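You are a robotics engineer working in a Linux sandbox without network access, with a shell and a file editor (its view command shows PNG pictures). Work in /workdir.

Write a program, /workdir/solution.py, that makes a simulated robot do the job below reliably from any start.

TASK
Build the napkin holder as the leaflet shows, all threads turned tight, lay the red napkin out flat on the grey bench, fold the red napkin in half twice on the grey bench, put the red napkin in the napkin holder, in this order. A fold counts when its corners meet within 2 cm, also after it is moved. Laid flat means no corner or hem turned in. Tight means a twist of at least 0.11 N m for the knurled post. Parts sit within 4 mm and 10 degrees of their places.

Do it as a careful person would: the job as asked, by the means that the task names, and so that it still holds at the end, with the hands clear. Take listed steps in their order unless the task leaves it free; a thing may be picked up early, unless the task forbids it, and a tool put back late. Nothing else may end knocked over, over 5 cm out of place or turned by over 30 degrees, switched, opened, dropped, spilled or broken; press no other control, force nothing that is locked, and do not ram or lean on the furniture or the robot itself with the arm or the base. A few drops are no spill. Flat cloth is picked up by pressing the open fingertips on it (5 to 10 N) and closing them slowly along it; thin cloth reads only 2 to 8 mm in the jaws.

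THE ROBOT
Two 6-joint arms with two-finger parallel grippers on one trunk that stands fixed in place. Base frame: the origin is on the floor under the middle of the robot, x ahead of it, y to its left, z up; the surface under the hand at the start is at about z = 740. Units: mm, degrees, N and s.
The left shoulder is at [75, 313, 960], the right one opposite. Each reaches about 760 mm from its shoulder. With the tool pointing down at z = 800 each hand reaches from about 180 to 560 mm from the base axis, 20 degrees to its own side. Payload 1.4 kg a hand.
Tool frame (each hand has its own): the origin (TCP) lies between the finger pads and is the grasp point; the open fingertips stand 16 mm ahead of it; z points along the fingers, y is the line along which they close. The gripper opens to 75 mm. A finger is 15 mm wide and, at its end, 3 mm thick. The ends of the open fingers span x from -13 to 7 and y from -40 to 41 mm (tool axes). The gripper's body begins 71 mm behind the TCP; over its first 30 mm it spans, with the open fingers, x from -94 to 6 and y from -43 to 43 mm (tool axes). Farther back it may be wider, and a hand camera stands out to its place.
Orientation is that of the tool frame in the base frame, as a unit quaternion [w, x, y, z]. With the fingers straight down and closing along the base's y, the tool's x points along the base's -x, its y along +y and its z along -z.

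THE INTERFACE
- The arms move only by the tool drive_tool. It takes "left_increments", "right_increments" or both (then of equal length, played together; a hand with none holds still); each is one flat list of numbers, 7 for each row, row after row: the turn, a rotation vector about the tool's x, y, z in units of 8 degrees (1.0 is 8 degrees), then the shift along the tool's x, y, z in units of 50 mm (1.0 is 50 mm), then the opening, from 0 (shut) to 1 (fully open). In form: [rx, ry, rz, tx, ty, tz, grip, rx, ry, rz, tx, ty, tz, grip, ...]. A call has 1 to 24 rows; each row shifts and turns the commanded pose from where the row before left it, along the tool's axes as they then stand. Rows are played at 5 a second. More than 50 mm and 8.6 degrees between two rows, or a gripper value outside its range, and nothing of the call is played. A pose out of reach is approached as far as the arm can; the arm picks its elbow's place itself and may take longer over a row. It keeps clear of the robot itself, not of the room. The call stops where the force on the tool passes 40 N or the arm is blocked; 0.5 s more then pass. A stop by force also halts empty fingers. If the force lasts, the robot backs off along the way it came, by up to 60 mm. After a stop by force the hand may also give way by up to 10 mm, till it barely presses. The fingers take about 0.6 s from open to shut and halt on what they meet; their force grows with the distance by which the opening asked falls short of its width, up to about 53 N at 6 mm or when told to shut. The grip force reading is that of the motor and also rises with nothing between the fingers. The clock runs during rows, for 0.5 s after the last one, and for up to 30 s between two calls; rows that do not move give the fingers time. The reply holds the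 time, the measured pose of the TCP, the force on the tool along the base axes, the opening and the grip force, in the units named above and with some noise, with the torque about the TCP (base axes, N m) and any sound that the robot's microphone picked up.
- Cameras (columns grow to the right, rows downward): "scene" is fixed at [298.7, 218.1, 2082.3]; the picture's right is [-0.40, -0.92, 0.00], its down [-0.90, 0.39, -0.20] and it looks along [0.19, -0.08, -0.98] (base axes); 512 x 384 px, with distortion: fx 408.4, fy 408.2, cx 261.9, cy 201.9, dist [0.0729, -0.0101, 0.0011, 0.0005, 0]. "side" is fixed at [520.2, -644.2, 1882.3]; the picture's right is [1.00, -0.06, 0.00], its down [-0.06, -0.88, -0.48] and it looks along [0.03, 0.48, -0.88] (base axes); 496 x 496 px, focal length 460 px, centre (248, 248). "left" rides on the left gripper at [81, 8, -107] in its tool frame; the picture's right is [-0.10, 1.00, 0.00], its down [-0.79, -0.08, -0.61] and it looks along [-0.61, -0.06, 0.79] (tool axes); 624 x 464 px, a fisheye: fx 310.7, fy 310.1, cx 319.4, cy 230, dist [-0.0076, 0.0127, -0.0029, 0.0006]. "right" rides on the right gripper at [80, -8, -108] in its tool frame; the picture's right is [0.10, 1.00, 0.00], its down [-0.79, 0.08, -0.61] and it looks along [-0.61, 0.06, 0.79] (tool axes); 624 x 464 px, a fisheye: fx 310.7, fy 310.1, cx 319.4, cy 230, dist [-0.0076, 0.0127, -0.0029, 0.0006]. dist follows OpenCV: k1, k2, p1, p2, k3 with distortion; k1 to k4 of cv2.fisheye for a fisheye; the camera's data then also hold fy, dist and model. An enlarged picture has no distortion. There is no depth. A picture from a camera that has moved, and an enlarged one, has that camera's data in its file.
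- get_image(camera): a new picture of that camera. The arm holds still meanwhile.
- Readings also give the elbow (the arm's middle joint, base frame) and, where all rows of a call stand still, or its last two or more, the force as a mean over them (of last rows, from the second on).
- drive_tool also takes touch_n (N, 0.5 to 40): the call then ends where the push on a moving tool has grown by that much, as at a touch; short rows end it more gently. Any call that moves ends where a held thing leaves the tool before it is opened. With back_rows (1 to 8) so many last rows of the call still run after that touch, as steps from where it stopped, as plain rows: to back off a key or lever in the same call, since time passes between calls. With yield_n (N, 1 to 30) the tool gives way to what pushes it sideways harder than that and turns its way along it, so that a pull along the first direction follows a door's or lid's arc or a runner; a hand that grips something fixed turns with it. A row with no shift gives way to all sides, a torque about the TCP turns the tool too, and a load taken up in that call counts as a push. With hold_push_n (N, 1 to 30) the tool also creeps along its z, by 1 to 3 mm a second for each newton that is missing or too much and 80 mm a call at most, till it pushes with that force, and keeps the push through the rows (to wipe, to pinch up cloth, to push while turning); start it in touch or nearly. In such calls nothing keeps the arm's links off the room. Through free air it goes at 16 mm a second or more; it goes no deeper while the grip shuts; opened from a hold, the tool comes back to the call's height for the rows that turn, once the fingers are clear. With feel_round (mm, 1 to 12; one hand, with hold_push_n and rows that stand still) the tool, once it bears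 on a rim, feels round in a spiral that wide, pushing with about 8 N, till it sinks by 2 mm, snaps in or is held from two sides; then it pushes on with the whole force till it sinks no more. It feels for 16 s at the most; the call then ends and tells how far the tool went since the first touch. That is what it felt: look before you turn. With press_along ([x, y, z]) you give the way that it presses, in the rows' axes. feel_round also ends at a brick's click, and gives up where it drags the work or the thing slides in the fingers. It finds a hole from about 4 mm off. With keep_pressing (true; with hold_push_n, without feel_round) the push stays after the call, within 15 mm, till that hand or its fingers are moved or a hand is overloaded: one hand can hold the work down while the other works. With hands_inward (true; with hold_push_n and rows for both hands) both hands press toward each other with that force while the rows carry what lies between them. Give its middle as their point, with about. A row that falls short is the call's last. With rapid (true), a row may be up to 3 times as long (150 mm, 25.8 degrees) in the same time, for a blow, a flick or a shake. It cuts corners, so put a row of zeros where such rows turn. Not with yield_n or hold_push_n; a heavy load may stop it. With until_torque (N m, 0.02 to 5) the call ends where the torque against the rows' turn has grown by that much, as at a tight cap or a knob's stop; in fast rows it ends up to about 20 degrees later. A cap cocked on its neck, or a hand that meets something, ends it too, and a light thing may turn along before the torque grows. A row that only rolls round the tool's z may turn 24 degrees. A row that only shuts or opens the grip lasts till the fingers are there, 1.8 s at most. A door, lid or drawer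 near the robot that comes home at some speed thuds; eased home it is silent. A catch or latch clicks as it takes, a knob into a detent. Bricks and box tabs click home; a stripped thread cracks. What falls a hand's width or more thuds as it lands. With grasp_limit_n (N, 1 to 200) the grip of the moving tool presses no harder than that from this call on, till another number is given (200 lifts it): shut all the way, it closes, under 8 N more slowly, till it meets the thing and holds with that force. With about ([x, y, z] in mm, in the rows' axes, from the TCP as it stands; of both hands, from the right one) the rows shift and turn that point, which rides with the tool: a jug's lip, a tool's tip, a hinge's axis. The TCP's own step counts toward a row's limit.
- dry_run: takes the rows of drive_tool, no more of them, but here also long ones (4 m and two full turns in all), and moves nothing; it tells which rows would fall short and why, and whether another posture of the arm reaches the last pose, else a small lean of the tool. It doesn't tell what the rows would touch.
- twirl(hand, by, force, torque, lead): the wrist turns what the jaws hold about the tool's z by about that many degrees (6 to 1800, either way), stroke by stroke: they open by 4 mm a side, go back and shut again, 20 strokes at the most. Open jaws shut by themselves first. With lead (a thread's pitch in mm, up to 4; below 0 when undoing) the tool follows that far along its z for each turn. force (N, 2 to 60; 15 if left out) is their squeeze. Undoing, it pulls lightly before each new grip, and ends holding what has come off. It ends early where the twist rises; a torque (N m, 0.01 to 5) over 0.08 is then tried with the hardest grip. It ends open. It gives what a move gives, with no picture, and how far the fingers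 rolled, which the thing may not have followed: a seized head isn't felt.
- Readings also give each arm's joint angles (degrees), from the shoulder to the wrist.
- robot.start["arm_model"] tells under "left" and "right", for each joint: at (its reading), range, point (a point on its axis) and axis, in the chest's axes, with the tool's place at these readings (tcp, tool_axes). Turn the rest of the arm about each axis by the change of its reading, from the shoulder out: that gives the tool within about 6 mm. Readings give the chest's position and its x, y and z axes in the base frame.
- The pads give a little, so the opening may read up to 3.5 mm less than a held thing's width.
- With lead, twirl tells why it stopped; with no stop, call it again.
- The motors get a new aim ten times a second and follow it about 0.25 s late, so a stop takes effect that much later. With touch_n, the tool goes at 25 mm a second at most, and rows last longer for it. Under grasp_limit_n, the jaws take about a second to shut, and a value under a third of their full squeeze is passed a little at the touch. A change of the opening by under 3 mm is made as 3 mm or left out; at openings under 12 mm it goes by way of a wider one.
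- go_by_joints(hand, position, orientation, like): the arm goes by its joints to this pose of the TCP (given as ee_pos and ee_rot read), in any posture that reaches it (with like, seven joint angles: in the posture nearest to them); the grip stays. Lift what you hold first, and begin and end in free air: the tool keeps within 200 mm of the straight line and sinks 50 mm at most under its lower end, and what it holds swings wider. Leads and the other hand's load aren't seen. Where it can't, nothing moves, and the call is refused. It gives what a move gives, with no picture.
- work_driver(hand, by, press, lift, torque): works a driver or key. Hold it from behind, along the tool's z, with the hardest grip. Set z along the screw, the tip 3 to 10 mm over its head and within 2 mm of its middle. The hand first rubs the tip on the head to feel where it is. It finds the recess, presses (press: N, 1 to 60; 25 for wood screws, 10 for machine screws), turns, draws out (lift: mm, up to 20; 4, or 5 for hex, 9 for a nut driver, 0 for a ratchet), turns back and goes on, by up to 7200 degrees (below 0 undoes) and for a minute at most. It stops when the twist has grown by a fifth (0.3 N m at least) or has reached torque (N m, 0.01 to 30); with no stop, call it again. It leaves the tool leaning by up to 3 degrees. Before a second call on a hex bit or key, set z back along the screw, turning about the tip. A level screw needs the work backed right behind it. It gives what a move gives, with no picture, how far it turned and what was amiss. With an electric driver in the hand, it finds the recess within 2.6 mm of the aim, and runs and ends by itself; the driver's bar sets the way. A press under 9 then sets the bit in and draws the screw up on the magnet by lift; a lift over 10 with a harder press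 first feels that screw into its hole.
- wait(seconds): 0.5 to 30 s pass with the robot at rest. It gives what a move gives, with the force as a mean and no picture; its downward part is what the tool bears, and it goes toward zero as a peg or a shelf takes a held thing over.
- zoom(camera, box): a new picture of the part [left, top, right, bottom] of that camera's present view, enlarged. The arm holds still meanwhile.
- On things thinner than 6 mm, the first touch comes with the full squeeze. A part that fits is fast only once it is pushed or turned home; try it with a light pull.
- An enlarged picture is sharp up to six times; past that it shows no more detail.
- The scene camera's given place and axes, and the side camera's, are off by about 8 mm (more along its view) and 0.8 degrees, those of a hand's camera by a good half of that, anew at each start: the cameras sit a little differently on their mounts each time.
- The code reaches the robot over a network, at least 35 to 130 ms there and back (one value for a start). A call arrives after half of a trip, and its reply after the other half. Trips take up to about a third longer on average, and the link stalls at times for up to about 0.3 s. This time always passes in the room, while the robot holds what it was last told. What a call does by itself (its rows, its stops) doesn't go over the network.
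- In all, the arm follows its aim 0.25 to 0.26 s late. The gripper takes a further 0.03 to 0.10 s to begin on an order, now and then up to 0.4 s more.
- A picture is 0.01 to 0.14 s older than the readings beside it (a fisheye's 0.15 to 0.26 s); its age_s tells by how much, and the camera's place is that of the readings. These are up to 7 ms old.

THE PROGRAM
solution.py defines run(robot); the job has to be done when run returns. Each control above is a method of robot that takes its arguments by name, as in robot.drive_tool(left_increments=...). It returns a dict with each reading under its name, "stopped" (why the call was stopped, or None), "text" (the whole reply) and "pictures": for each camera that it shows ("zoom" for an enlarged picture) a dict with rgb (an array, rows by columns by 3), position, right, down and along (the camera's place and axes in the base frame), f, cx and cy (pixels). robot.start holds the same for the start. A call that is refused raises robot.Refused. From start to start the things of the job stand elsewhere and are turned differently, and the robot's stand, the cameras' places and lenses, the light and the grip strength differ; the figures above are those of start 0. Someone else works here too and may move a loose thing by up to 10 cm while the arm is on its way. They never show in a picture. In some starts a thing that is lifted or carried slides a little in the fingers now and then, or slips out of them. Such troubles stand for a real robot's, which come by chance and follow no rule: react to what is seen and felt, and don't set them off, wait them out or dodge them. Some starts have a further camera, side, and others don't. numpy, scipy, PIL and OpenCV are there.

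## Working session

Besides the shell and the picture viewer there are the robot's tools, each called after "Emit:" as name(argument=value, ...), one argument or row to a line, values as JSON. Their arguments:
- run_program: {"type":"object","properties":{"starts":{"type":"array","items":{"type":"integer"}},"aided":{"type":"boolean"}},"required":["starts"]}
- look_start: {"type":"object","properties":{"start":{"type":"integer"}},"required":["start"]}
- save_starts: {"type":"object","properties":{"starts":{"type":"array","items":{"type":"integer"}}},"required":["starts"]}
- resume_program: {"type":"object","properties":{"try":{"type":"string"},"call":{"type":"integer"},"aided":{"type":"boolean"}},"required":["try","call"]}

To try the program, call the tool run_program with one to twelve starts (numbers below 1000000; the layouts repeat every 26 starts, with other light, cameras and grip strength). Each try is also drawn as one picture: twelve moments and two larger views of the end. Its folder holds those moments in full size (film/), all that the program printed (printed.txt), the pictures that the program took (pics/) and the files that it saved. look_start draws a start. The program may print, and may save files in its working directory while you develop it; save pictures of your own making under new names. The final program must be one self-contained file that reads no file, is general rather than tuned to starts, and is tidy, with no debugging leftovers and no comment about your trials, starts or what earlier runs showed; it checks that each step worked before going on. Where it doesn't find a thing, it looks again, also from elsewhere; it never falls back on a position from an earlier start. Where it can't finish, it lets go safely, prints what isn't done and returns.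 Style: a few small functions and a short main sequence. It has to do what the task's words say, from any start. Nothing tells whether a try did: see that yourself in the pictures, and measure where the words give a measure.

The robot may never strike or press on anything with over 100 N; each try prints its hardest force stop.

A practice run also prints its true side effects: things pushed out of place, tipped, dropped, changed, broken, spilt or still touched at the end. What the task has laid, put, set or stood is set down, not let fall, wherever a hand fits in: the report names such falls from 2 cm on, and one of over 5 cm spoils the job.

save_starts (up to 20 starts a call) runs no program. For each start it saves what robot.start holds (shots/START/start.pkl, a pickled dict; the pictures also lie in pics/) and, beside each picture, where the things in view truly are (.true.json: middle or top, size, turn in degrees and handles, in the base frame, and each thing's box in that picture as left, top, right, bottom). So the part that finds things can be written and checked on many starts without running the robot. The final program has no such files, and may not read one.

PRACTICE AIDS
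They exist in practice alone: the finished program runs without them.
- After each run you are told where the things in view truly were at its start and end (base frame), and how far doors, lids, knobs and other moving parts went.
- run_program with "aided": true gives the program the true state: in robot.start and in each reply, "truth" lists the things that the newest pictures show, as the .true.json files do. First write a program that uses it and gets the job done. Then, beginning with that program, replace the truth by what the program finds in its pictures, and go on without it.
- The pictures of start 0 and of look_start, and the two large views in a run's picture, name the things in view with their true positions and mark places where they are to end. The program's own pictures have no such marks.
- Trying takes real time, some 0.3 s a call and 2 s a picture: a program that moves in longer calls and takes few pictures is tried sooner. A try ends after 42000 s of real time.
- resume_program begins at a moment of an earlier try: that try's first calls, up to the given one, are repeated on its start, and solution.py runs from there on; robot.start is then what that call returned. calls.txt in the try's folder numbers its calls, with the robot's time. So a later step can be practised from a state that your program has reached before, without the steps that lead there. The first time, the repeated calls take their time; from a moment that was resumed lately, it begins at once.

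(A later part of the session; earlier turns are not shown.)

```bash
cd /workdir; sed -i 's/import sys,glob/import sys,glob,os/' dev/pinches.py; python3 dev/pinches.py 059 | cut -c1-150
```

```text
 0  17 l at [502. 219.] yaw   -4 lean -10 far-up [0.3 0.1 0.2] z [6.5 1.6 1.9] Fz [ 1. 14. 15.]  w [3.4 2.5] 
 0  17 r at [481. 100.] yaw   -4 lean -30 far-up [-0.2 -1.2 -1.6] z [9.5 4.8 5. ] Fz [ 5. 21. 20.]  w [3.8 3. ] 
 0  55 l at [479. 223.] yaw   15 lean  -0 far-up [-0.1 -0.1  0.3] z [4.7 0.7 0.8] Fz [ 1. 16. 14.]  w [1.9 1.7] 
 0  55 r at [611. -48.] yaw  -62 lean -30 far-up [-0.3 -0.4 -0.3] z [8.2 3.7 3.5] Fz [ 2. 19. 16.]  w [3. 3.] 
 0  79 l at [409. 199.] yaw  -83 lean   0 far-up [ 0.1 -0.   0.3] z [4.9 1.8 2. ] Fz [ 1. 14. 14.]  w [2.9 2.3] 
 0 102 l at [679. 125.] yaw   73 lean -40 far-up [-0.1 -0.4 -0.4] z [9.  3.3 2.8] Fz [ 0. 15. 15.]  w [3.8 3. ] 
 0 102 r at [392.  64.] yaw  -73 lean -20 far-up [-0.3 -0.4 -0.2] z [9.1 6.  6.1] Fz [ 6. 22. 20.]  w [2.7 2.5] 
 0 129 l at [387. 276.] yaw    2 lean   0 far-up [-0.2 -0.1 -0.1] z [6.  1.8 1.6] Fz [ 1. 18. 17.]  w [2.7 2.3] 
 0 129 r at [401. -76.] yaw    2 lean   0 far-up [ 0.1 -0.3 -0.8] z [6.3 3.5 3.3] Fz [ 0. 14. 16.]  w [2.5 2.3] 
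 2  18 l at [353. 222.] yaw   -7 lean  -0 far-up [ 0.  -0.1 -0.7] z [5.3 2.3 2.2] Fz [ 0. 17. 14.]  w [2.6 2.3] 
 2  18 r at [492.  80.] yaw  -15 lean -31 far-up [ 0.1 -0.5 -0.9] z [12.   6.2  6.4] Fz [ 2. 16. 16.]  w [3.9 1.8] 
 2  53 l at [378. 267.] yaw   -0 lean   0 far-up [-0.2 -0.2 -0.6] z [4.8 1.4 4.9] Fz [-1. 14. -1.]  w [17.4  0. ] STOP
 2  53 r at [427. -85.] yaw   10 lean  -0 far-up [ 0.1 -0.4 -0.2] z [6.3 2.4 7.8] Fz [ 0. 16. -0.]  w [16.6  1.6] 
 2  70 l at [366. 267.] yaw    1 lean   0 far-up [-0.1 -0.4 -1.1] z [5.1 1.5 1.5] Fz [-1. 13. 15.]  w [0. 0.] 
 2  70 r at [424. -78.] yaw    8 lean -20 far-up [-0.2 -0.5  0.3] z [7.3 3.7 3.7] Fz [ 5. 20. 19.]  w [3.9 3.1] 
 2  87 l at [353. 263.] yaw    2 lean   0 far-up [-0.3 -0.2 -0.6] z [5.5 1.6 1.8] Fz [-4. 16. 14.]  w [1.8 1.8] 
 2  87 r at [420. -83.] yaw    7 lean  -0 far-up [ 0.  -0.6 -0.6] z [6.  2.4 2.5] Fz [ 2. 18. 18.]  w [1.8 1.8] 
 2 111 l at [327. 286.] yaw   -3 lean  -0 far-up [-0.  -0.2 -1.6] z [5.7 2.5 2.4] Fz [ 1. 18. 18.]  w [3.4 1.8] 
 2 111 r at [289. -60.] yaw   -5 lean  -0 far-up [-0.2 -0.5 -0.4] z [6.8 4.6 4.6] Fz [ 4. 20. 19.]  w [1.8 1.8] 
 3  18 l at [390.  86.] yaw  -19 lean   0 far-up [ 0.3 -0.1 -1. ] z [6.1 1.6 1.1] Fz [-1. 16. 15.]  w [3.1 2. ] 
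 3  18 r at [510. -81.] yaw   30 lean -10 far-up [0.3 0.6 0.9] z [6.9 4.3 4. ] Fz [ 3. 16. 18.]  w [3.7 2. ] 
 3  50 l at [395. 207.] yaw    0 lean  -0 far-up [-0.  -0.  -0.7] z [5.3 1.5 4.7] Fz [-1. 16. -1.]  w [11.6  1.4] STOP
 3  50 r at [ 417. -142.] yaw    4 lean  -0 far-up [ 0.1 -0.5  0.1] z [6.5 2.4 5.9] Fz [ 1. 14. -0.]  w [11.9  2. ] 
 5  18 l at [423. 151.] yaw  -20 lean -10 far-up [ 0.1 -0.1  0. ] z [6.4 3.8 3.2] Fz [ 0. 16. 17.]  w [3.8 1.8] 
 5  18 r at [539.  -6.] yaw  -90 lean -20 far-up [-0.3 -0.7 -0.6] z [9.8 5.8 5.8] Fz [ 5. 20. 18.]  w [5. 2.] 
 5  50 l at [423. 209.] yaw   -3 lean   0 far-up [-0.2 -0.2 -0.9] z [4.9 2.8 2.6] Fz [ 0. 17. 16.]  w [5. 0.] 
 5  50 r at [ 422. -145.] yaw    2 lean  -0 far-up [ 0.3  0.  -0.1] z [5.7 3.7 3.4] Fz [ 2. 16. 16.]  w [4.2 1.2] 
 5  67 l at [416. 207.] yaw   -3 lean   0 far-up [-0.1 -0.4 -1.1] z [5.1 2.7 2.5] Fz [-0. 17. 17.]  w [0. 0.] 
 5  67 r at [ 413. -146.] yaw   -5 lean   0 far-up [ 0.5 -0.2 -0.3] z [6.1 3.6 3.4] Fz [ 1. 16. 18.]  w [3.8 2. ] 
 5  84 l at [408. 205.] yaw   -1 lean  -0 far-up [-0.1 -0.2 -0.7] z [5.1 2.8 2.6] Fz [ 0. 16. 18.]  w [1.2 1.2] 
 5  84 r at [ 401. -148.] yaw   -5 lean   0 far-up [ 0.4  0.3 -0.6] z [6.  3.9 3.6] Fz [ 1. 16. 16.]  w [4.5 2. ] 
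 6  19 l at [285. 160.] yaw   43 lean -10 far-up [-0.2 -0.2  0. ] z [5.3 2.1 1.9] Fz [-1. 18. 17.]  w [1.4 0.8] 
 6  19 r at [481.  30.] yaw   54 lean   0 far-up [ 0.1 -0.2 -0.2] z [6.  2.4 2.2] Fz [ 1. 16. 15.]  w [2.4 2.4] 
 6  50 l at [373. -68.] yaw  -80 lean -20 far-up [ 0.1 -0.3  0.9] z [6.1 2.3 2.1] Fz [ 0. 16. 15.]  w [0. 0.] 
 6  50 r at [629. -96.] yaw  -43 lean -31 far-up [ 0.4 -0.1 -0.6] z [9.7 3.8 3.8] Fz [ 2. 19. 16.]  w [5.7 2.1] 
 6  66 l at [372. -48.] yaw  -81 lean -20 far-up [-0.  -0.1  0.1] z [5.1 1.8 2.2] Fz [ 1. 18. 16.]  w [1.8 1.8] 
 6  66 r at [610. -65.] yaw  -39 lean -30 far-up [0.4 0.4 1.7] z [8.  3.3 3.5] Fz [ 3. 18. 16.]  w [1.8 1.8] 
 6  94 l at [621. 173.] yaw   60 lean -30 far-up [ 0.1 -0.5 -0.8] z [5.8 0.3 0.5] Fz [ 1. 16. 16.]  w [4.3 1.8] 
 6  94 r at [377.  21.] yaw  -58 lean  -0 far-up [-0.1 -0.3 -0.2] z [5.3 2.5 2.6] Fz [ 1. 15. 14.]  w [3.2 1.5] 
 6 119 l at [ 323. -112.] yaw   83 lean -10 far-up [0.1 0.3 0.2] z [4.3 1.7 1.7] Fz [-0. 14. 14.]  w [0. 0.] 
 6 119 r at [ 586. -142.] yaw   -3 lean -30 far-up [ 0.4 -0.2 -1. ] z [7.8 3.1 3.3] Fz [ 2. 16. 17.]  w [2.4 2.2] 
 9  18 l at [252. 144.] yaw  -11 lean -10 far-up [ 0.3  0.2 -0.4] z [6.4 5.1 4.8] Fz [ 3. 20. 24.]  w [4.2 2.5] 
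 9  18 r at [312. -23.] yaw   15 lean -20 far-up [ 0.4 -0.1 -0.5] z [7.5 5.2 4.7] Fz [ 6. 19. 22.]  w [2.8 1.7] 
 9  47 l at [319. 170.] yaw   -2 lean  -0 far-up [-0.1 -0.4 -0.5] z [6.1 2.5 2.5] Fz [ 1. 16. 17.]  w [1.7 0.8] 
 9  47 r at [ 341. -133.] yaw    5 lean  -0 far-up [ 0.  -0.2 -0.5] z [4.9 1.7 1.7] Fz [-1. 14. 14.]  w [1.4 1.4] 
 9  74 l at [272. -53.] yaw   54 lean   0 far-up [-0.  -0.1 -0.7] z [6.2 3.8 3.7] Fz [ 2. 16. 16.]  w [4.2 1.7] 
 9  74 r at [ 604. -142.] yaw  -77 lean -20 far-up [-0.  -0.4 -1.1] z [8.8 2.9 3. ] Fz [ 3. 18. 17.]  w [4.5 2. ] 
 9  98 l at [352. -10.] yaw   53 lean  -0 far-up [-0.1 -0.3 -0.6] z [6.2 1.9 6. ] Fz [ 1. 14. -0.]  w [16.5  0. ] STOP
 9  98 r at [ 616. -167.] yaw   88 lean -20 far-up [ 0.1 -0.1  0. ] z [7.3 2.4 7.7] Fz [ 4. 17.  4.]  w [19.   1.7] 
 9 114 l at [348. -18.] yaw   56 lean  -0 far-up [ 0.2  0.1 -0.2] z [4.8 1.7 1.8] Fz [-0. 16. 16.]  w [2.2 1.7] 
 9 114 r at [ 617. -162.] yaw  -89 lean -20 far-up [-0.2 -0.1  0.2] z [7.5 2.1 2.1] Fz [ 2. 18. 17.]  w [4.2 2. ] 
19  19 l at [280. 158.] yaw  -21 lean -10 far-up [ 0.2 -0.3 -0. ] z [5.7 0.9 0.8] Fz [ 1. 15. 15.]  w [2.2 2.2] 
19  19 r at [401.  -4.] yaw   30 lean -10 far-up [0.2 0.1 1.4] z [6.5 3.2 3.2] Fz [ 1. 16. 15.]  w [2.6 2.2] 
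19  51 l at [303. 257.] yaw    1 lean   0 far-up [ 0.1 -0.8 -0.7] z [ 5.7 -1.   1.2] Fz [ 1. 13.  0.]  w [21.8  7. ] STOP
19  51 r at [322. -92.] yaw    7 lean   0 far-up [-0.3 -0.4  0.2] z [5.3 1.9 5.8] Fz [-1. 15. -0.]  w [22.1  0. ] 
19  69 l at [298. 259.] yaw    6 lean   0 far-up [ 0.3 -0.6 -0.6] z [ 7.3 -0.8 -0.8] Fz [-0. 12. 11.]  w [2.2 2.2] 
19  69 r at [306. -88.] yaw    3 lean   0 far-up [ 0.1 -0.3 -0. ] z [5.8 2.4 2.3] Fz [ 0. 13. 14.]  w [2.6 2.2] 
19  92 l at [314. 255.] yaw    4 lean  -0 far-up [ 0.1 -0.1 -1.1] z [ 5.5 -1.  -1.2] Fz [ 1. 14. 15.]  w [2.6 2.2] 
19  92 r at [318. -98.] yaw    6 lean  -0 far-up [-0.1 -0.2 -0.1] z [5.1 2.3 1.9] Fz [-1. 16. 16.]  w [3.8 1.9] 
19 115 l at [512. 305.] yaw    9 lean  -0 far-up [ 0.4  0.  -1. ] z [ 6.3 -4.1 -4.4] Fz [ 0. 12. 14.]  w [0. 0.] 
19 115 r at [538. -31.] yaw  -26 lean -20 far-up [-0.   0.   0.1] z [7.2 3.1 3.3] Fz [ 1. 16. 17.]  w [1.9 1.9] 
24  19 l at [358. 301.] yaw  -39 lean  21 far-up [0.2 0.2 0.5] z [6.6 4.2 4.2] Fz [ 2. 15. 13.]  w [2.2 1.8] 
24  19 r at [399. 181.] yaw    3 lean -32 far-up [1.  1.5 1.6] z [17.9 13.2 13.5] Fz [ 3. 17. 16.]  w [5.5 5.4] 
24  56 l at [382. 281.] yaw   -0 lean   0 far-up [-0.2 -0.2 -0.4] z [5.1 2.6 2.3] Fz [-0. 16. 15.]  w [2.2 1.9] 
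24  56 r at [422. -42.] yaw   30 lean   0 far-up [ 0.3 -0.4  0.4] z [7.4 5.1 5. ] Fz [ 3. 19. 18.]  w [1.8 1.8] 
24  80 l at [319. 282.] yaw   -6 lean   0 far-up [ 0.2 -0.1 -1.9] z [5.3 3.6 3.8] Fz [ 2. 19. 21.]  w [7.3 1.9] 
24  80 r at [292. -34.] yaw   -0 lean -21 far-up [0.9 0.5 0. ] z [11.9 10.   9.8] Fz [ 0. 19. 18.]  w [4.3 1.8] 
24 107 l at [441. 319.] yaw    1 lean  -0 far-up [-0.3 -0.3 -0.3] z [4.3 1.2 1.2] Fz [-0. 15. 13.]  w [2.2 2.2] 
24 107 r at [401. -26.] yaw   -3 lean   0 far-up [ 0.  -0.  -0.4] z [7.8 5.6 5.7] Fz [ 4. 17. 18.]  w [3.  1.8] 
24 130 l at [315. 279.] yaw   -2 lean   0 far-up [-0.3 -0.5 -0.8] z [5.6 3.3 3.4] Fz [ 0. 18. 17.]  w [3.6 2.2] 
24 130 r at [311. -35.] yaw   -3 lean -20 far-up [-0.3 -1.   0. ] z [10.4  5.3  6.3] Fz [13. 30. 30.]  w [3.9 2.2] 
```

```bash
cd /workdir; cat > dev/hov.py <<'E'
from util import *
import sys
ims=[];lab=[]
for a in sys.argv[2:]:
    s,i=a.split('/'); C=calls(f'{sys.argv[1]}_start{s}'); i=int(i)
    for h in ('left','right'):
        j=max((j for j in range(i-9,i) if C[j][0]=='get_image' and C[j][1]['camera']==h),default=None)
        if j: ims.append(cv2.resize(C[j][2]['pictures'][h]['rgb'][130:330,180:460],None,fx=1.6,fy=1.6,interpolation=cv2.INTER_CUBIC)); lab.append(a+h[0])
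mont(ims,'/workdir/a.png',4,1,lab)
E
python3 dev/hov.py 059 5/50 5/84 2/53 2/87 9/47 6/119
```

```text
(no output)
```

View /workdir/a.png

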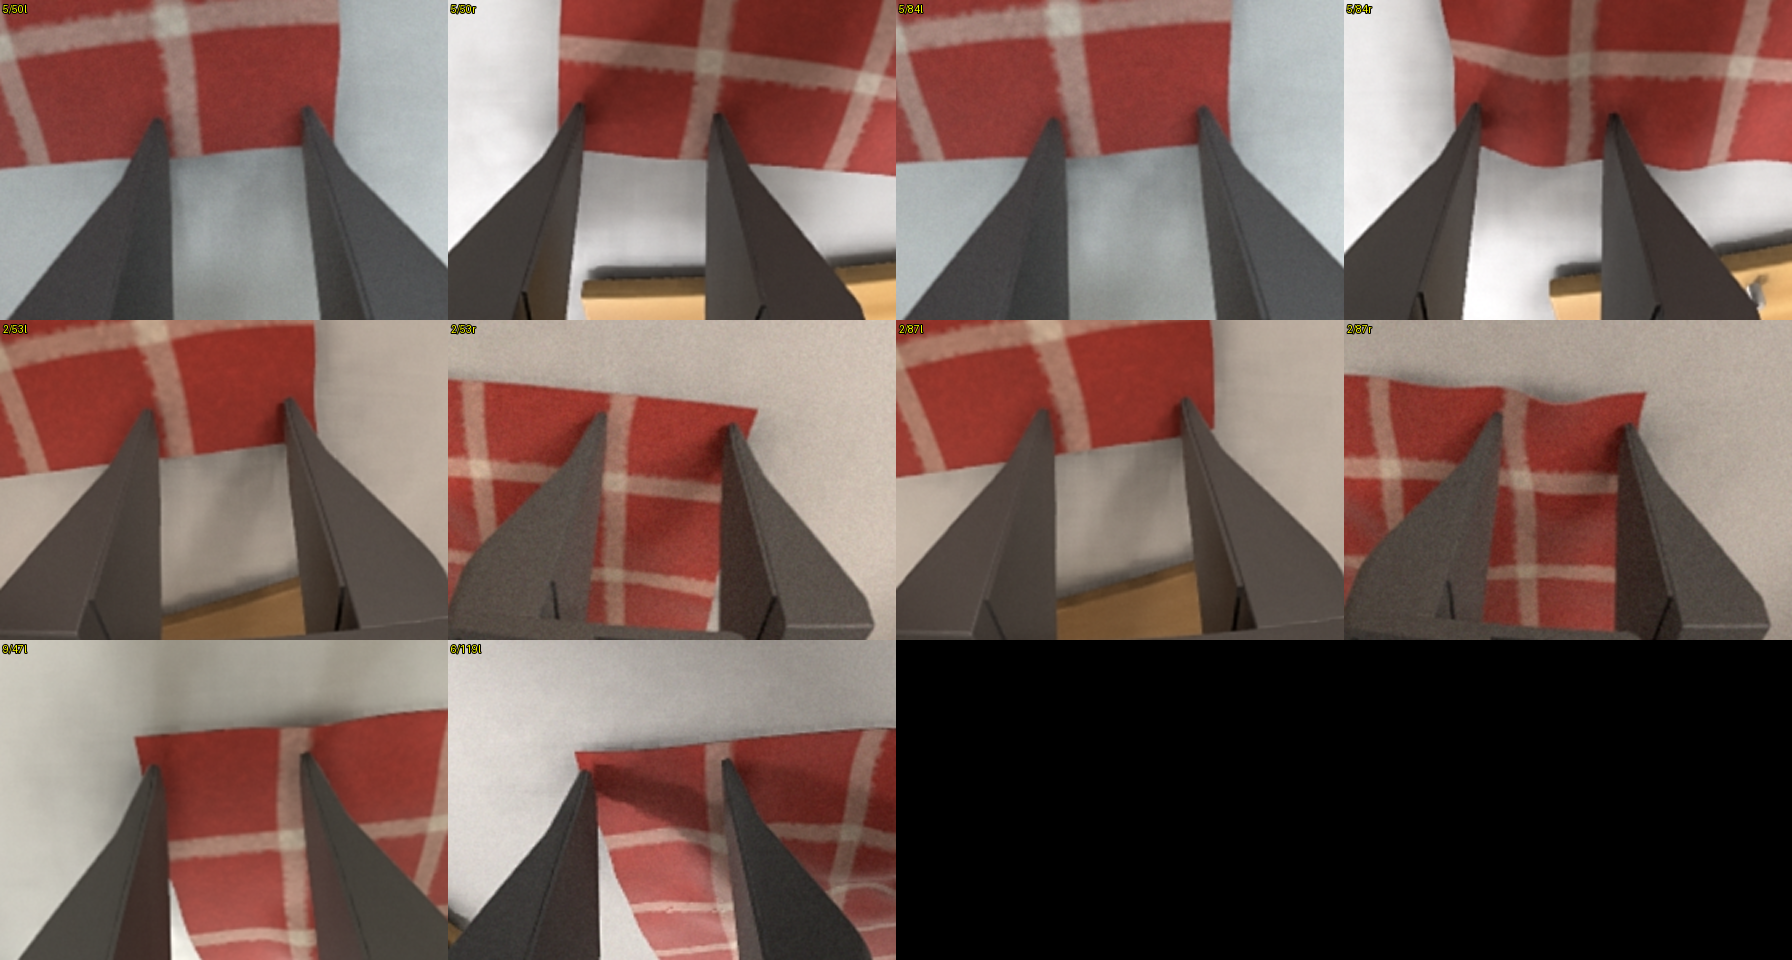

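```bash
cd /workdir
cat > tests/pinchlab.py <<'E'
def seen2(hand, cloth, place, off, reach=30):
    view = hand.picture()
    plan = Plan(view, CLOTH_Z, place + off[:2] - 64, place + off[:2] + 64, 1.0)
    valid = plan.seen & ~shaded(plan, view, place_balls(hand.pose, hand_balls(hand.width)[:-8]))
    points = np.dstack(np.mgrid[:128 + 2 * reach, :128 + 2 * reach]) + plan.low - reach - off[:2]
    scores = cv2.matchTemplate(cloth.read(cloth.red, points), cv2.GaussianBlur(redness(plan.logs), (0, 0), 1.5), cv2.TM_CCOEFF_NORMED, mask=np.uint8(valid))
    best = np.unravel_index(np.nan_to_num(scores).argmax(), scores.shape)
    return off + np.r_[reach - np.array(best), 0.0], scores[best]
@guard
def run(robot):
    room = unbuilt(robot); rig = room.rig
    c = look(room, 'r0'); plan_spread(room, c, False).play(c)
    c = look(room, 'r1'); d = plan_spread(room, c, True); mark(c, d)
    d.width, d.shifts = d.span, dict.fromkeys(d.grips, 0.0)
    base = {h: p[0] for h, p in d.paths(0, 1).items()}; pin = {h: g[1] for h, g in d.grips.items()}
    off = {h: np.zeros(3) for h in base}
    for h, t in base.items(): travel(room, h, moved(t, 45 * Z), 38)
    sweep(rig, {h: [moved(t, 4 * Z)] for h, t in base.items()}, 20)
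    rng = np.random.default_rng(start_no())
    grid = [(w, p, t) for w in (38, 52) for p in (5, 12) for t in (-1.5, 0, 1.5, 3)]
    order = list(rng.permutation(len(grid))); out = {h.name: [] for h in base}
    for k in order:
        w, press, tilt = grid[k]; tools = {}
        for h in base:
            off[h], sc = seen2(h, c, pin[h].place, off[h]); way = np.r_[pin[h].closing, 0]
            t = moved(base[h], off[h] + (w - 38) / 2 * way); tip = carry(t, FINGERTIPS)
            tools[h] = moved(pose(tip) @ pose((0, 0, 0), Rotation.from_rotvec(np.cross(way, Z) * tilt, degrees=True).as_matrix()) @ pose(-tip) @ t, 4 * Z)
            print('   off', h.name, off[h][:2], round(sc, 2))
        rig.drive({h: [(t, w)] * 2 for h, t in tools.items()})
        rig.settle(tools, 1.3, 3)
        rests = {h: moved(h.aim, -6 * Z) for h in tools}; aims = {h: h.aim for h in tools}
        pressed = {h: [h.pushing(r, -s * press * Z, FINGERTIPS) for s in (0, 0.3, 0.6, 1, 1)] for h, r in rests.items()}
        rig.drive({h: [(t, w) for t in ts] for h, ts in pressed.items()})
        widths = [*np.arange(w - 5, 11, -5), 0, 0, 0]
        st = rig.drive({h: [(ts[-1] @ shift(0.6 * (i % 2)), x) for i, x in enumerate(widths)] for h, ts in pressed.items()})
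        if st: rig.drive({h: [(ts[-1], 0)] * 4 for h, ts in pressed.items()})
        got = {h: h.width for h in tools}
        for h in tools: out[h.name].append((w, press, tilt, got[h], bool(st and h.name in st)))
        print('TRIAL', w, press, tilt, [got[h] for h in tools], st)
        rig.drive({h: [(ts[-1], x) for x in np.linspace(14, w + 6, 5)] + [(rests[h], w + 6), (aims[h], w + 6), (aims[h], 38)] for h, ts in pressed.items()})
    _pk.dump(out, open('out.pkl', 'wb')); say('done', rig.reply['time'])
E
python3 build.py tests/cloth_common.py tests/pinchlab.py
```

```text
(no output)
```

Emit:
run_program(
  starts=[2,3,5,9,19,24],
  aided=true,
)

```text
start 2: the program ran to its end; ended at 80 s after 45 calls; force stops 0; side effects: napkin is still touched; picture: runs/060_start2/film.png
truly, at the start (base frame, mm): napkin holder middle [501.0, -301.0, 752.0], turned -152.0 degrees; name plate middle [334.0, 392.0, 769.0], turned -69.0 degrees; wire rail middle [491.0, 491.0, 778.0], turned -69.0 degrees; knurled post middle [388.0, 492.0, 757.0], turned -115.0 degrees; wire rail middle [517.0, 426.0, 778.0], turned -69.0 degrees; knurled post middle [673.0, 387.0, 751.0], turned 4.0 degrees; red napkin middle [492.0, 147.0, 760.0], its own corners [[519.0, 202.0, 741.0], [597.0, 111.0, 741.0], [521.0, 47.0, 741.0], [347.0, 227.0, 741.0]], 24% lying open; grey bench top [648.0, 80.0, 740.0], turned -90.0 degrees; napkin holder top [501.0, -301.0, 752.0], turned -152.0 degrees; rail board middle [453.0, 439.0, 755.0], turned -69.0 degrees
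truly, at the end (base frame, mm): napkin holder middle [501.0, -301.0, 752.0], turned -152.0 degrees; name plate middle [334.0, 392.0, 769.0], turned -69.0 degrees; wire rail middle [491.0, 491.0, 778.0], turned -69.0 degrees; knurled post middle [388.0, 492.0, 757.0], turned -115.0 degrees; wire rail middle [517.0, 426.0, 778.0], turned -69.0 degrees; knurled post middle [673.0, 387.0, 751.0], turned 4.0 degrees; red napkin middle [589.0, 84.0, 744.0], its own corners [[381.0, 211.0, 740.0], [502.0, 44.0, 741.0], [646.0, -60.0, 743.0], [659.0, 285.0, 741.0]], 64% lying open; grey bench top [648.0, 80.0, 740.0], turned -90.0 degrees; napkin holder top [501.0, -301.0, 752.0], turned -152.0 degrees; teal t-shirt middle [882.0, 250.0, 781.0], its own corners (two of the hem, then the upper outer ends) [[838.0, 114.0, 742.0], [863.0, 250.0, 741.0], [959.0, 164.0, 743.0], [803.0, 180.0, 741.0]], the middle of its top edge [891.0, 389.0, 749.0], 13% lying open; rail board middle [453.0, 439.0, 755.0], turned -69.0 degrees
EXC error("OpenCV(4.12.0) /io/opencv/modules/imgproc/src/imgwarp.cpp:1713: error: (-215:Assertion failed) dst.cols < SHRT_MAX && dst.rows < SHRT_MAX && sr ['run:2518', 'seen2:2499', 'read:2030', 'sample:235']

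start 3: the program ran to its end; ended at 76 s after 45 calls; force stops 0; side effects: none; picture: runs/060_start3/film.png
truly, at the start (base frame, mm): napkin holder middle [508.0, -368.0, 752.0], turned 42.0 degrees; name plate middle [340.0, 391.0, 769.0], turned -103.0 degrees; wire rail middle [527.0, 383.0, 778.0], turned -103.0 degrees; knurled post middle [647.0, 407.0, 751.0], turned 43.0 degrees; wire rail middle [510.0, 315.0, 778.0], turned -103.0 degrees; knurled post middle [386.0, 378.0, 760.0], turned -58.0 degrees; red napkin middle [506.0, -6.0, 759.0], its own corners [[539.0, 16.0, 741.0], [593.0, -76.0, 742.0], [491.0, -103.0, 741.0], [377.0, 105.0, 741.0]], 24% lying open; grey bench top [648.0, -20.0, 740.0], turned -90.0 degrees; napkin holder top [508.0, -368.0, 752.0], turned 42.0 degrees; rail board middle [465.0, 361.0, 755.0], turned -103.0 degrees
truly, at the end (base frame, mm): napkin holder middle [508.0, -368.0, 752.0], turned 42.0 degrees; name plate middle [340.0, 391.0, 769.0], turned -103.0 degrees; wire rail middle [527.0, 383.0, 778.0], turned -103.0 degrees; knurled post middle [647.0, 407.0, 751.0], turned 43.0 degrees; wire rail middle [510.0, 315.0, 778.0], turned -103.0 degrees; knurled post middle [386.0, 378.0, 760.0], turned -58.0 degrees; red napkin middle [594.0, 14.0, 743.0], its own corners [[397.0, 171.0, 741.0], [474.0, -193.0, 741.0], [653.0, -149.0, 753.0], [682.0, 218.0, 742.0]], 76% lying open; grey bench top [648.0, -20.0, 740.0], turned -90.0 degrees; napkin holder top [508.0, -368.0, 752.0], turned 42.0 degrees; rail board middle [465.0, 361.0, 755.0], turned -103.0 degrees; leaflet middle [873.0, -332.0, 873.0], turned -89.0 degrees
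EXC error("OpenCV(4.12.0) /io/opencv/modules/imgproc/src/imgwarp.cpp:1713: error: (-215:Assertion failed) dst.cols < SHRT_MAX && dst.rows < SHRT_MAX && sr ['run:2518', 'seen2:2499', 'read:2030', 'sample:235']

start 5: the program ran to its end; ended at 63 s after 37 calls; force stops 0; side effects: none; picture: runs/060_start5/film.png
truly, at the start (base frame, mm): napkin holder middle [574.0, -336.0, 752.0], turned 9.0 degrees; name plate middle [350.0, 416.0, 769.0], turned -91.0 degrees; wire rail middle [534.0, 447.0, 778.0], turned -91.0 degrees; knurled post middle [640.0, 336.0, 757.0], turned -41.0 degrees; wire rail middle [533.0, 377.0, 778.0], turned -91.0 degrees; knurled post middle [488.0, 532.0, 751.0], turned -94.0 degrees; red napkin middle [533.0, 66.0, 758.0], its own corners [[567.0, 91.0, 741.0], [633.0, 8.0, 751.0], [538.0, -43.0, 741.0], [408.0, 171.0, 741.0]], 26% lying open; grey bench top [698.0, 30.0, 740.0], turned -90.0 degrees; napkin holder top [574.0, -336.0, 752.0], turned 9.0 degrees; rail board middle [478.0, 413.0, 755.0], turned -91.0 degrees
truly, at the end (base frame, mm): napkin holder middle [574.0, -336.0, 752.0], turned 9.0 degrees; name plate middle [350.0, 416.0, 769.0], turned -91.0 degrees; wire rail middle [534.0, 447.0, 778.0], turned -91.0 degrees; knurled post middle [640.0, 336.0, 757.0], turned -41.0 degrees; wire rail middle [533.0, 377.0, 778.0], turned -91.0 degrees; knurled post middle [488.0, 532.0, 751.0], turned -94.0 degrees; red napkin middle [717.0, 95.0, 751.0], its own corners [[712.0, 185.0, 747.0], [710.0, 143.0, 740.0], [594.0, -51.0, 741.0], [668.0, -52.0, 744.0]], 30% lying open; grey bench top [698.0, 30.0, 740.0], turned -90.0 degrees; napkin holder top [574.0, -336.0, 752.0], turned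 9.0 degrees; rail board middle [478.0, 413.0, 755.0], turned -91.0 degrees
EXC Mishap('no part of the napkin is within reach') ['run:2432', 'run:2506', 'plan_spread:2334', 'require:31']

start 9: the program ran to its end; ended at 71 s after 42 calls; force stops 0; side effects: napkin is still touched; picture: runs/060_start9/film.png
truly, at the start (base frame, mm): napkin holder middle [418.0, -387.0, 752.0], turned 17.0 degrees; name plate middle [310.0, 366.0, 769.0], turned -106.0 degrees; wire rail middle [496.0, 350.0, 778.0], turned -106.0 degrees; knurled post middle [395.0, 349.0, 760.0], turned 24.0 degrees; wire rail middle [477.0, 283.0, 778.0], turned -106.0 degrees; knurled post middle [515.0, 385.0, 758.0], turned 97.0 degrees; red napkin middle [368.0, 50.0, 757.0], its own corners [[406.0, 94.0, 740.0], [479.0, 15.0, 749.0], [350.0, -19.0, 741.0], [227.0, 154.0, 742.0]], 30% lying open; grey bench top [548.0, -20.0, 740.0], turned -90.0 degrees; napkin holder top [418.0, -387.0, 752.0], turned 17.0 degrees; rail board middle [433.0, 331.0, 755.0], turned -106.0 degrees
truly, at the end (base frame, mm): napkin holder middle [418.0, -387.0, 752.0], turned 17.0 degrees; name plate middle [310.0, 366.0, 769.0], turned -106.0 degrees; wire rail middle [496.0, 350.0, 778.0], turned -106.0 degrees; knurled post middle [395.0, 349.0, 760.0], turned 24.0 degrees; wire rail middle [477.0, 283.0, 778.0], turned -106.0 degrees; knurled post middle [515.0, 385.0, 758.0], turned 97.0 degrees; red napkin middle [471.0, -13.0, 743.0], its own corners [[292.0, 172.0, 741.0], [337.0, -188.0, 741.0], [575.0, -172.0, 741.0], [603.0, 148.0, 745.0]], 75% lying open; grey bench top [548.0, -20.0, 740.0], turned -90.0 degrees; napkin holder top [418.0, -387.0, 752.0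], turned 17.0 degrees; rail board middle [433.0, 331.0, 755.0], turned -106.0 degrees; leaflet middle [750.0, -365.0, 873.0], turned -98.0 degrees
EXC error("OpenCV(4.12.0) /io/opencv/modules/imgproc/src/imgwarp.cpp:1713: error: (-215:Assertion failed) dst.cols < SHRT_MAX && dst.rows < SHRT_MAX && sr ['run:2518', 'seen2:2499', 'read:2030', 'sample:235']

start 19: the program ran to its end; ended at 61 s after 39 calls; force stops 0; side effects: none; picture: runs/060_start19/film.png
truly, at the start (base frame, mm): napkin holder middle [399.0, -265.0, 752.0], turned 2.0 degrees; name plate middle [217.0, 411.0, 769.0], turned -84.0 degrees; wire rail middle [395.0, 465.0, 778.0], turned -84.0 degrees; knurled post middle [298.0, 352.0, 760.0], turned -40.0 degrees; wire rail middle [403.0, 395.0, 778.0], turned -84.0 degrees; knurled post middle [180.0, 363.0, 751.0], turned 176.0 degrees; red napkin middle [383.0, 66.0, 758.0], its own corners [[417.0, 91.0, 741.0], [483.0, 8.0, 751.0], [388.0, -43.0, 741.0], [258.0, 171.0, 741.0]], 26% lying open; grey bench top [548.0, 30.0, 740.0], turned -90.0 degrees; napkin holder top [399.0, -265.0, 752.0], turned 2.0 degrees; rail board middle [344.0, 424.0, 755.0], turned -84.0 degrees
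truly, at the end (base frame, mm): napkin holder middle [399.0, -265.0, 752.0], turned 2.0 degrees; name plate middle [217.0, 411.0, 769.0], turned -84.0 degrees; wire rail middle [395.0, 465.0, 778.0], turned -84.0 degrees; knurled post middle [298.0, 352.0, 760.0], turned -40.0 degrees; wire rail middle [403.0, 395.0, 778.0], turned -84.0 degrees; knurled post middle [180.0, 363.0, 751.0], turned 176.0 degrees; red napkin middle [475.0, 84.0, 742.0], its own corners [[287.0, 262.0, 741.0], [316.0, -112.0, 741.0], [558.0, -92.0, 742.0], [585.0, 274.0, 747.0]], 83% lying open; grey bench top [548.0, 30.0, 740.0], turned -90.0 degrees; napkin holder top [399.0, -265.0, 752.0], turned 2.0 degrees; leaflet middle [718.0, -294.0, 873.0], turned -105.0 degrees; rail board middle [344.0, 424.0, 755.0], turned -84.0 degrees; teal t-shirt middle [782.0, 200.0, 781.0], its own corners (two of the hem, then the upper outer ends) [[738.0, 64.0, 742.0], [763.0, 200.0, 741.0], [859.0, 114.0, 743.0], [703.0, 130.0, 741.0]], the middle of its top edge [791.0, 339.0, 749.0], 13% lying open
EXC Mishap('no free way for the right hand to [ 200. -470.  980.]') ['find_napkin:2061', 'park:801', 'travel:775', 'route:768']

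start 24: the program ran to its end; ended at 71 s after 45 calls; force stops 0; side effects: napkin is still touched; picture: runs/060_start24/film.png
truly, at the start (base frame, mm): napkin holder middle [486.0, -257.0, 752.0], turned -97.0 degrees; name plate middle [358.0, 464.0, 769.0], turned -79.0 degrees; wire rail middle [531.0, 533.0, 778.0], turned -79.0 degrees; knurled post middle [359.0, 379.0, 757.0], turned -148.0 degrees; wire rail middle [544.0, 464.0, 778.0], turned -79.0 degrees; knurled post middle [506.0, 401.0, 755.0], turned 0.0 degrees; red napkin middle [453.0, 189.0, 762.0], its own corners [[496.0, 220.0, 740.0], [535.0, 120.0, 741.0], [419.0, 118.0, 746.0], [359.0, 324.0, 741.0]], 22% lying open; grey bench top [648.0, 80.0, 740.0], turned -90.0 degrees; napkin holder top [486.0, -257.0, 752.0], turned -97.0 degrees; rail board middle [483.0, 488.0, 755.0], turned -79.0 degrees
truly, at the end (base frame, mm): napkin holder middle [486.0, -257.0, 752.0], turned -97.0 degrees; name plate middle [358.0, 464.0, 769.0], turned -79.0 degrees; wire rail middle [531.0, 533.0, 778.0], turned -79.0 degrees; knurled post middle [359.0, 379.0, 757.0], turned -148.0 degrees; wire rail middle [544.0, 464.0, 778.0], turned -79.0 degrees; knurled post middle [506.0, 401.0, 755.0], turned 0.0 degrees; red napkin middle [584.0, 101.0, 743.0], its own corners [[383.0, 253.0, 741.0], [457.0, -114.0, 741.0], [647.0, -10.0, 746.0], [676.0, 302.0, 743.0]], 78% lying open; grey bench top [648.0, 80.0, 740.0], turned -90.0 degrees; napkin holder top [486.0, -257.0, 752.0], turned -97.0 degrees; rail board middle [483.0, 488.0, 755.0], turned -79.0 degrees; leaflet middle [873.0, -260.0, 873.0], turned -80.0 degrees
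EXC error("OpenCV(4.12.0) /io/opencv/modules/imgproc/src/imgwarp.cpp:1713: error: (-215:Assertion failed) dst.cols < SHRT_MAX && dst.rows < SHRT_MAX && sr ['run:2518', 'seen2:2499', 'read:2030', 'sample:235']
```

```bash
cd /workdir; for s in 5 19 2; do echo "== $s"; grep -v "hold \[" runs/060_start$s/log.txt | cut -c1-190 | head -n 14; done; cat src/c_plan.py; bash dev/rows.sh 060 320 "2 3 5 9 19 24" r0@ r1@; python3 - <<'E'
from PIL import Image
import numpy as np
a=np.array(Image.open('/workdir/a.png')); Image.fromarray(np.hstack([a[:640],a[640:1280],a[1280:]])).save('/workdir/a.png')
E
```

```text
== 5
[checkpoint r0: call 8]
r0 open 0.26 share 0.27: sim 7 real 6 call 8
   seen right [ 2 15] 0.8007503 0.9095458984375
   pinched [2.5, 2.0]
   lift None [2.5, 2.0]
   stretch 221 305 [ 2.  3.  5.  8.  8. 14.] 2.5 2.0
   pull None
   down None [2.5, 2.0]
[checkpoint r1: call 37]
r1 open 0.3 share 0.32: sim 63 real 284 call 37
Traceback (most recent call last):
  File "solution.py", line 2432, in run
    try: f(_Log(robot))
         ~^^^^^^^^^^^^^
== 19
[checkpoint r0: call 8]
r0 open 0.26 share 0.27: sim 8 real 7 call 8
   seen left [3 0] 0.90237147 0.82098388671875
   pinched [2.2, 1.9]
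   lift None [1.9, 1.9]
   stretch 205 346 [-0.  3.  3.  2.  1.  3.  3.  2.  3.] 2.2 1.9
   pull None
   down None [1.9, 1.9]
Traceback (most recent call last):
  File "solution.py", line 2432, in run
    try: f(_Log(robot))
         ~^^^^^^^^^^^^^
  File "solution.py", line 2506, in run
    c = look(room, 'r1'); d = plan_spread(room, c, True); mark(c, d)
== 2
[checkpoint r0: call 8]
r0 open 0.24 share 0.25: sim 8 real 7 call 8
   seen left [-3  2] 0.9109065 0.7700460271317829
   pinched [1.8, 2.1]
   lift None [1.8, 1.8]
   stretch 211 336 [ 3.  2.  2.  1.  3.  4.  3.  6. 11.] 1.8 1.8
   pull None
   down None [1.8, 1.8]
[checkpoint r1: call 40]
r1 open 0.64 share 0.67: sim 67 real 258 call 40
   plan 32 [('left', [662.0, 269.0], 164, [40, 50, 52]), ('right', [373.0, 190.0], -168, [40, 40, 47])] [654. 110. 742.]
Traceback (most recent call last):
  File "solution.py", line 2432, in run
    try: f(_Log(robot))


# ---------------------------------------------------------------- the room, and ways through it

TRUNK = [Block(shift(0, 0, 822), (148, 420, 22), 21), Block(shift(0, 0, 1000), (0, 0, 600), 45)]
TRUNK += [Block(shift(60, y, 900), (0, 0, 80), 68) for y in (-300, 300)]


class Room:
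    """What is known of the bench and the things on it."""

    def __init__(self, robot):
        self.rig = Rig(robot)
        self.bench = self.holder = self.board = None
        self.parts, self.heap, self.clutter = [], [], []
        self.mishaps, self.chance = 0, np.random.default_rng(0)

    def whims(self, shape):
        """Random additions to the scores of plans, so that after mishaps other plans get their turn."""
        return self.chance.normal(0, min(self.mishaps, 4), shape)

    def fixtures(self):
        """The bench, and walls that may stand beside and behind it."""
        x, y = BENCH_SIZE / 2
        return [Block(self.bench @ shift(z=-200), (x, y, 200)), Block(self.bench @ shift(y=y + 215), (2000, 200, 2000)),
                Block(self.bench @ shift(x=x + 200), (200, 2000, 2000))]

    def obstacles(self, without=()):
        blocks = self.fixtures() + self.heap + self.clutter
        if self.holder is not None:
            blocks += [Block(self.holder, (HOLDER_HALF, HOLDER_HALF, HOLDER_TOP)), Block(self.board, (*BOARD_HALF, BOARD_TOP))]
            blocks += [capsule(*carry(self.board, [(x, y, 5), (x, y, 24)]), 8) for x in (-35, 35) for y in (-22, 140)]
            blocks += [capsule(*carry(self.holder, [(x, y, 5), (x, y, SOCKET_TOP - 6)]), 7)
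                       for x in (-SOCKET_X, SOCKET_X) for y in (-SOCKET_Y, SOCKET_Y)]
            blocks += [Block(self.holder @ shift(y=SLOT_Y), (39, 6, SLOT_TOP)), Block(self.board @ shift(y=-128), (24, 7, 22))]
            blocks += [Block(self.holder @ shift(x, STUD_Y), (0, 0, STUD_TOP - 3), 3) for x in (-STUD_X, STUD_X)]
            blocks += [Block(self.board @ shift(x, -75), (0, 0, 16), 3) for x in (-41, 41)]
        for part in self.parts:
            if part not in without and part.pose is not None:
                blocks += part.blocks()
        return blocks

    def clearance(self, hand, tools, width=None, without=(), other=None, load=True):
        """For each tool pose, the least distance from the hand and its load to anything else."""
        tools = np.asarray(tools).reshape(-1, 4, 4)
        balls = hand_balls(hand.opening if width is None else width)
        if hand.part is not None and load:
            balls = np.r_[balls, place_balls(hand.grasp, hand.part.balls)]
        points, least = place_balls(tools, balls)[..., :3], trunk_gap(hand, tools, balls)
        for block in self.obstacles([*without, hand.part]):
            near = norm(tools[:, :3, 3] - block.centre) < block.reach + 340
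            if near.any():
                least[near] = np.minimum(least[near], (block.distance(points[near]) - balls[:, 3]).min(1))
        partner = self.rig.other(hand)
        if other is not False:
            theirs = arm_balls(partner, partner.aim if other is None else other) + [0, 0, 0, 20]
            theirs = theirs[theirs[:, 3] > 29]
            least = np.minimum(least, (norm(points[:, balls[:, 3] > 9, None] - theirs[:, :3])
                                       - balls[balls[:, 3] > 9, 3:] - theirs[:, 3]).min((1, 2)))
        return least


def place_balls(poses, balls):
    """Balls carried by one or many poses."""
    centres = balls[:, :3] @ np.swapaxes(poses[..., :3, :3], -1, -2) + poses[..., None, :3, 3]
    return np.concatenate([centres, np.broadcast_to(balls[:, 3:], (*centres.shape[:-1], 1))], -1)


def trunk_gap(hand, tools, balls):
    """The room left to the robot's own trunk, which it keeps clear of by its motors' readings."""
    points = place_balls(hand.motors(tools), balls)[..., :3]
    return np.min([block.distance(points) - balls[:, 3] for block in TRUNK], (0, -1))


def ball_gap(a, b):
    """The least distance from one or many sets of balls to another."""
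    return (norm(a[..., None, :3] - b[:, :3]) - a[..., None, 3] - b[:, 3]).min((-1, -2))


def arm_balls(hand, tool, width=None):
    upper, fore, wrist, _ = arm_frames(hand.side, hand.joints(tool))
    links = np.r_[np.linspace(at(upper), at(fore), 5), np.linspace(at(fore), at(wrist), 5)]
    return np.r_[place_balls(tool, hand_balls(hand.opening if width is None else width)), np.c_[links, np.full(10, 64.0)]]


def route(room, hand, goal, margin):
    """A free way through the air to the goal, as poses."""
    start = hand.aim
    ends = room.clearance(hand, [start, goal])
    best, best_gap = None, -np.inf
    aside, chance = hand.side * 110 * Y + 40 * Z, room.chance
    ways = [(0, 0, 0), (50 * Z, 50 * Z, 0), (0, 90 * Z, 0), (90 * Z, 0, 0), (110 * Z, 110 * Z, 0), (0, aside, 0), (aside, 0, 0), (aside, aside, 0),
            (-80 * start[:3, 2], 0, 0), (0, -80 * goal[:3, 2], 0), (-80 * start[:3, 2], -80 * goal[:3, 2], 0), (60 * Z, 60 * Z, 1), (0, 0, 1)]
    ways += [(chance.normal(aside / 3, 60) * (i % 3 != 0), chance.normal(aside / 3, 60) * (i % 3 != 1), i % 2) for i in range(90)]
    for leave, arrive, by_home in ways:
        stops = [moved(start, leave), *[rest_pose(hand)] * by_home, moved(goal, arrive)]
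        if np.any(hand.slack(stops) < np.minimum(0.5, hand.slack([start, *[start] * by_home, goal]) - 0.1)):
            continue
        path = hand.line(stops[0]) if np.any(leave) else []
        for a, b in zip(stops, stops[1:]):
            path += hand.arc(b, a)
        path += hand.line(goal, start=stops[-1]) if np.any(arrive) else []
        dense = [blend(a, b, share) for a, b in zip([start] + path, path) for share in (0.5, 1.0)]
        gone = np.array([[apart(p, end)[0] for end in (start, goal)] for p in dense])
        wanted = np.minimum(margin, (ends - 2 + 0.15 * gone).min(1))
        gap = (room.clearance(hand, dense) - wanted).min()
        if gap > best_gap:
            best, best_gap = path, gap
        if gap >= 0:
            break
    if best_gap < 4 - margin:
        raise Mishap(f"no free way for the {hand.name} hand to {at(goal).round()}")
    return best


def travel(room, hand, goal, opening=None):
    """Move a hand through the air; where it is held up, it tries a wider way."""
    for margin in (12, 30, 50):
        path = route(room, hand, goal, margin)
        hand.follow(path + path[-1:], opening)
        if np.all(np.array(apart(hand.pose, goal)) < np.array((9, 2.2)) * (1 if margin == 12 else 1.6)):
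            return
        hand.command = hand.read.copy()
    raise Mishap(f"the {hand.name} hand is blocked")


def rest_pose(hand):
    return shift(290, 340 * hand.side, 960) @ DOWN


def park_pose(room, hand):
    """A pose far to the hand's own side, clear of the walls."""
    for y, yaw in ((470, 30), (470, 0), (445, 0), (420, 0), (395, 0), (370, 0)):
        tool = shift(200, y * hand.side, 980) @ turn(Z, yaw * hand.side) @ DOWN
        balls = place_balls(tool, hand_balls(JAW_SPAN))
        if min((wall.distance(balls[:, :3]) - balls[:, 3]).min() for wall in room.fixtures()) > 20:
            break
    return tool


def park(room, *hands):
    """Move hands out of the scene camera's way."""
    for hand in hands:
        if apart(hand.aim, park_pose(room, hand))[0] > 15:
            travel(room, hand, park_pose(room, hand))


def attitudes(tilts=(0, 15, 30, 45), step=15):
    """Tool orientations that lean from straight down by the given angles."""
    leans = [np.eye(4)] * (0 in tilts) + [turn(turn(Z, a)[:3, 0], t) for t in tilts if t for a in range(0, 360, 30)]
    return np.array([lean @ turn(Z, yaw) @ DOWN for lean in leans for yaw in range(0, 360, step)])


ATTITUDES = attitudes((0, 15, 30, 45, 60, 75))


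def lookouts(room, hand, point, distances, lowest=850.0, gaze=(-0.3, 0, 1)):
    """Free, reachable tool poses whose camera has the point in the open part of its picture."""
    tools = np.concatenate([ATTITUDES] * len(distances))
    sight = np.repeat(distances, len(ATTITUDES))[:, None] * unit(gaze) + at(hand.mount)
    tools[:, :3, 3] = point - np.einsum("nij,nj->ni", tools[:, :3, :3], sight)
    tools = tools[(hand.slack(tools) > 5) & (tools[:, 2, 3] > lowest)]
    return tools[room.clearance(hand, tools, JAW_SPAN if hand.part is None else None) > 25] if len(tools) else tools


def gaze_of(hand, tools, point):
    return unit(point - (tools @ hand.mount)[..., :3, 3])


def look_at(room, hand, point, distance, along=-Z, lowest=850.0):
    """Move a hand's camera so that it sees the point along about the given direction."""
    for stretch in (1.0, 1.3, 1.7, 2.3):
        tools = lookouts(room, hand, point, [distance * stretch], lowest)
        if len(tools):
            effort = np.abs(hand.joints(tools) - hand.joints(hand.aim)).sum(1)
            travel(room, hand, tools[np.argmax(gaze_of(hand, tools, point) @ unit(along) - effort / 1500)])
            return hand.picture()
    raise Mishap(f"the {hand.name} hand cannot look at {point.round()}")
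```

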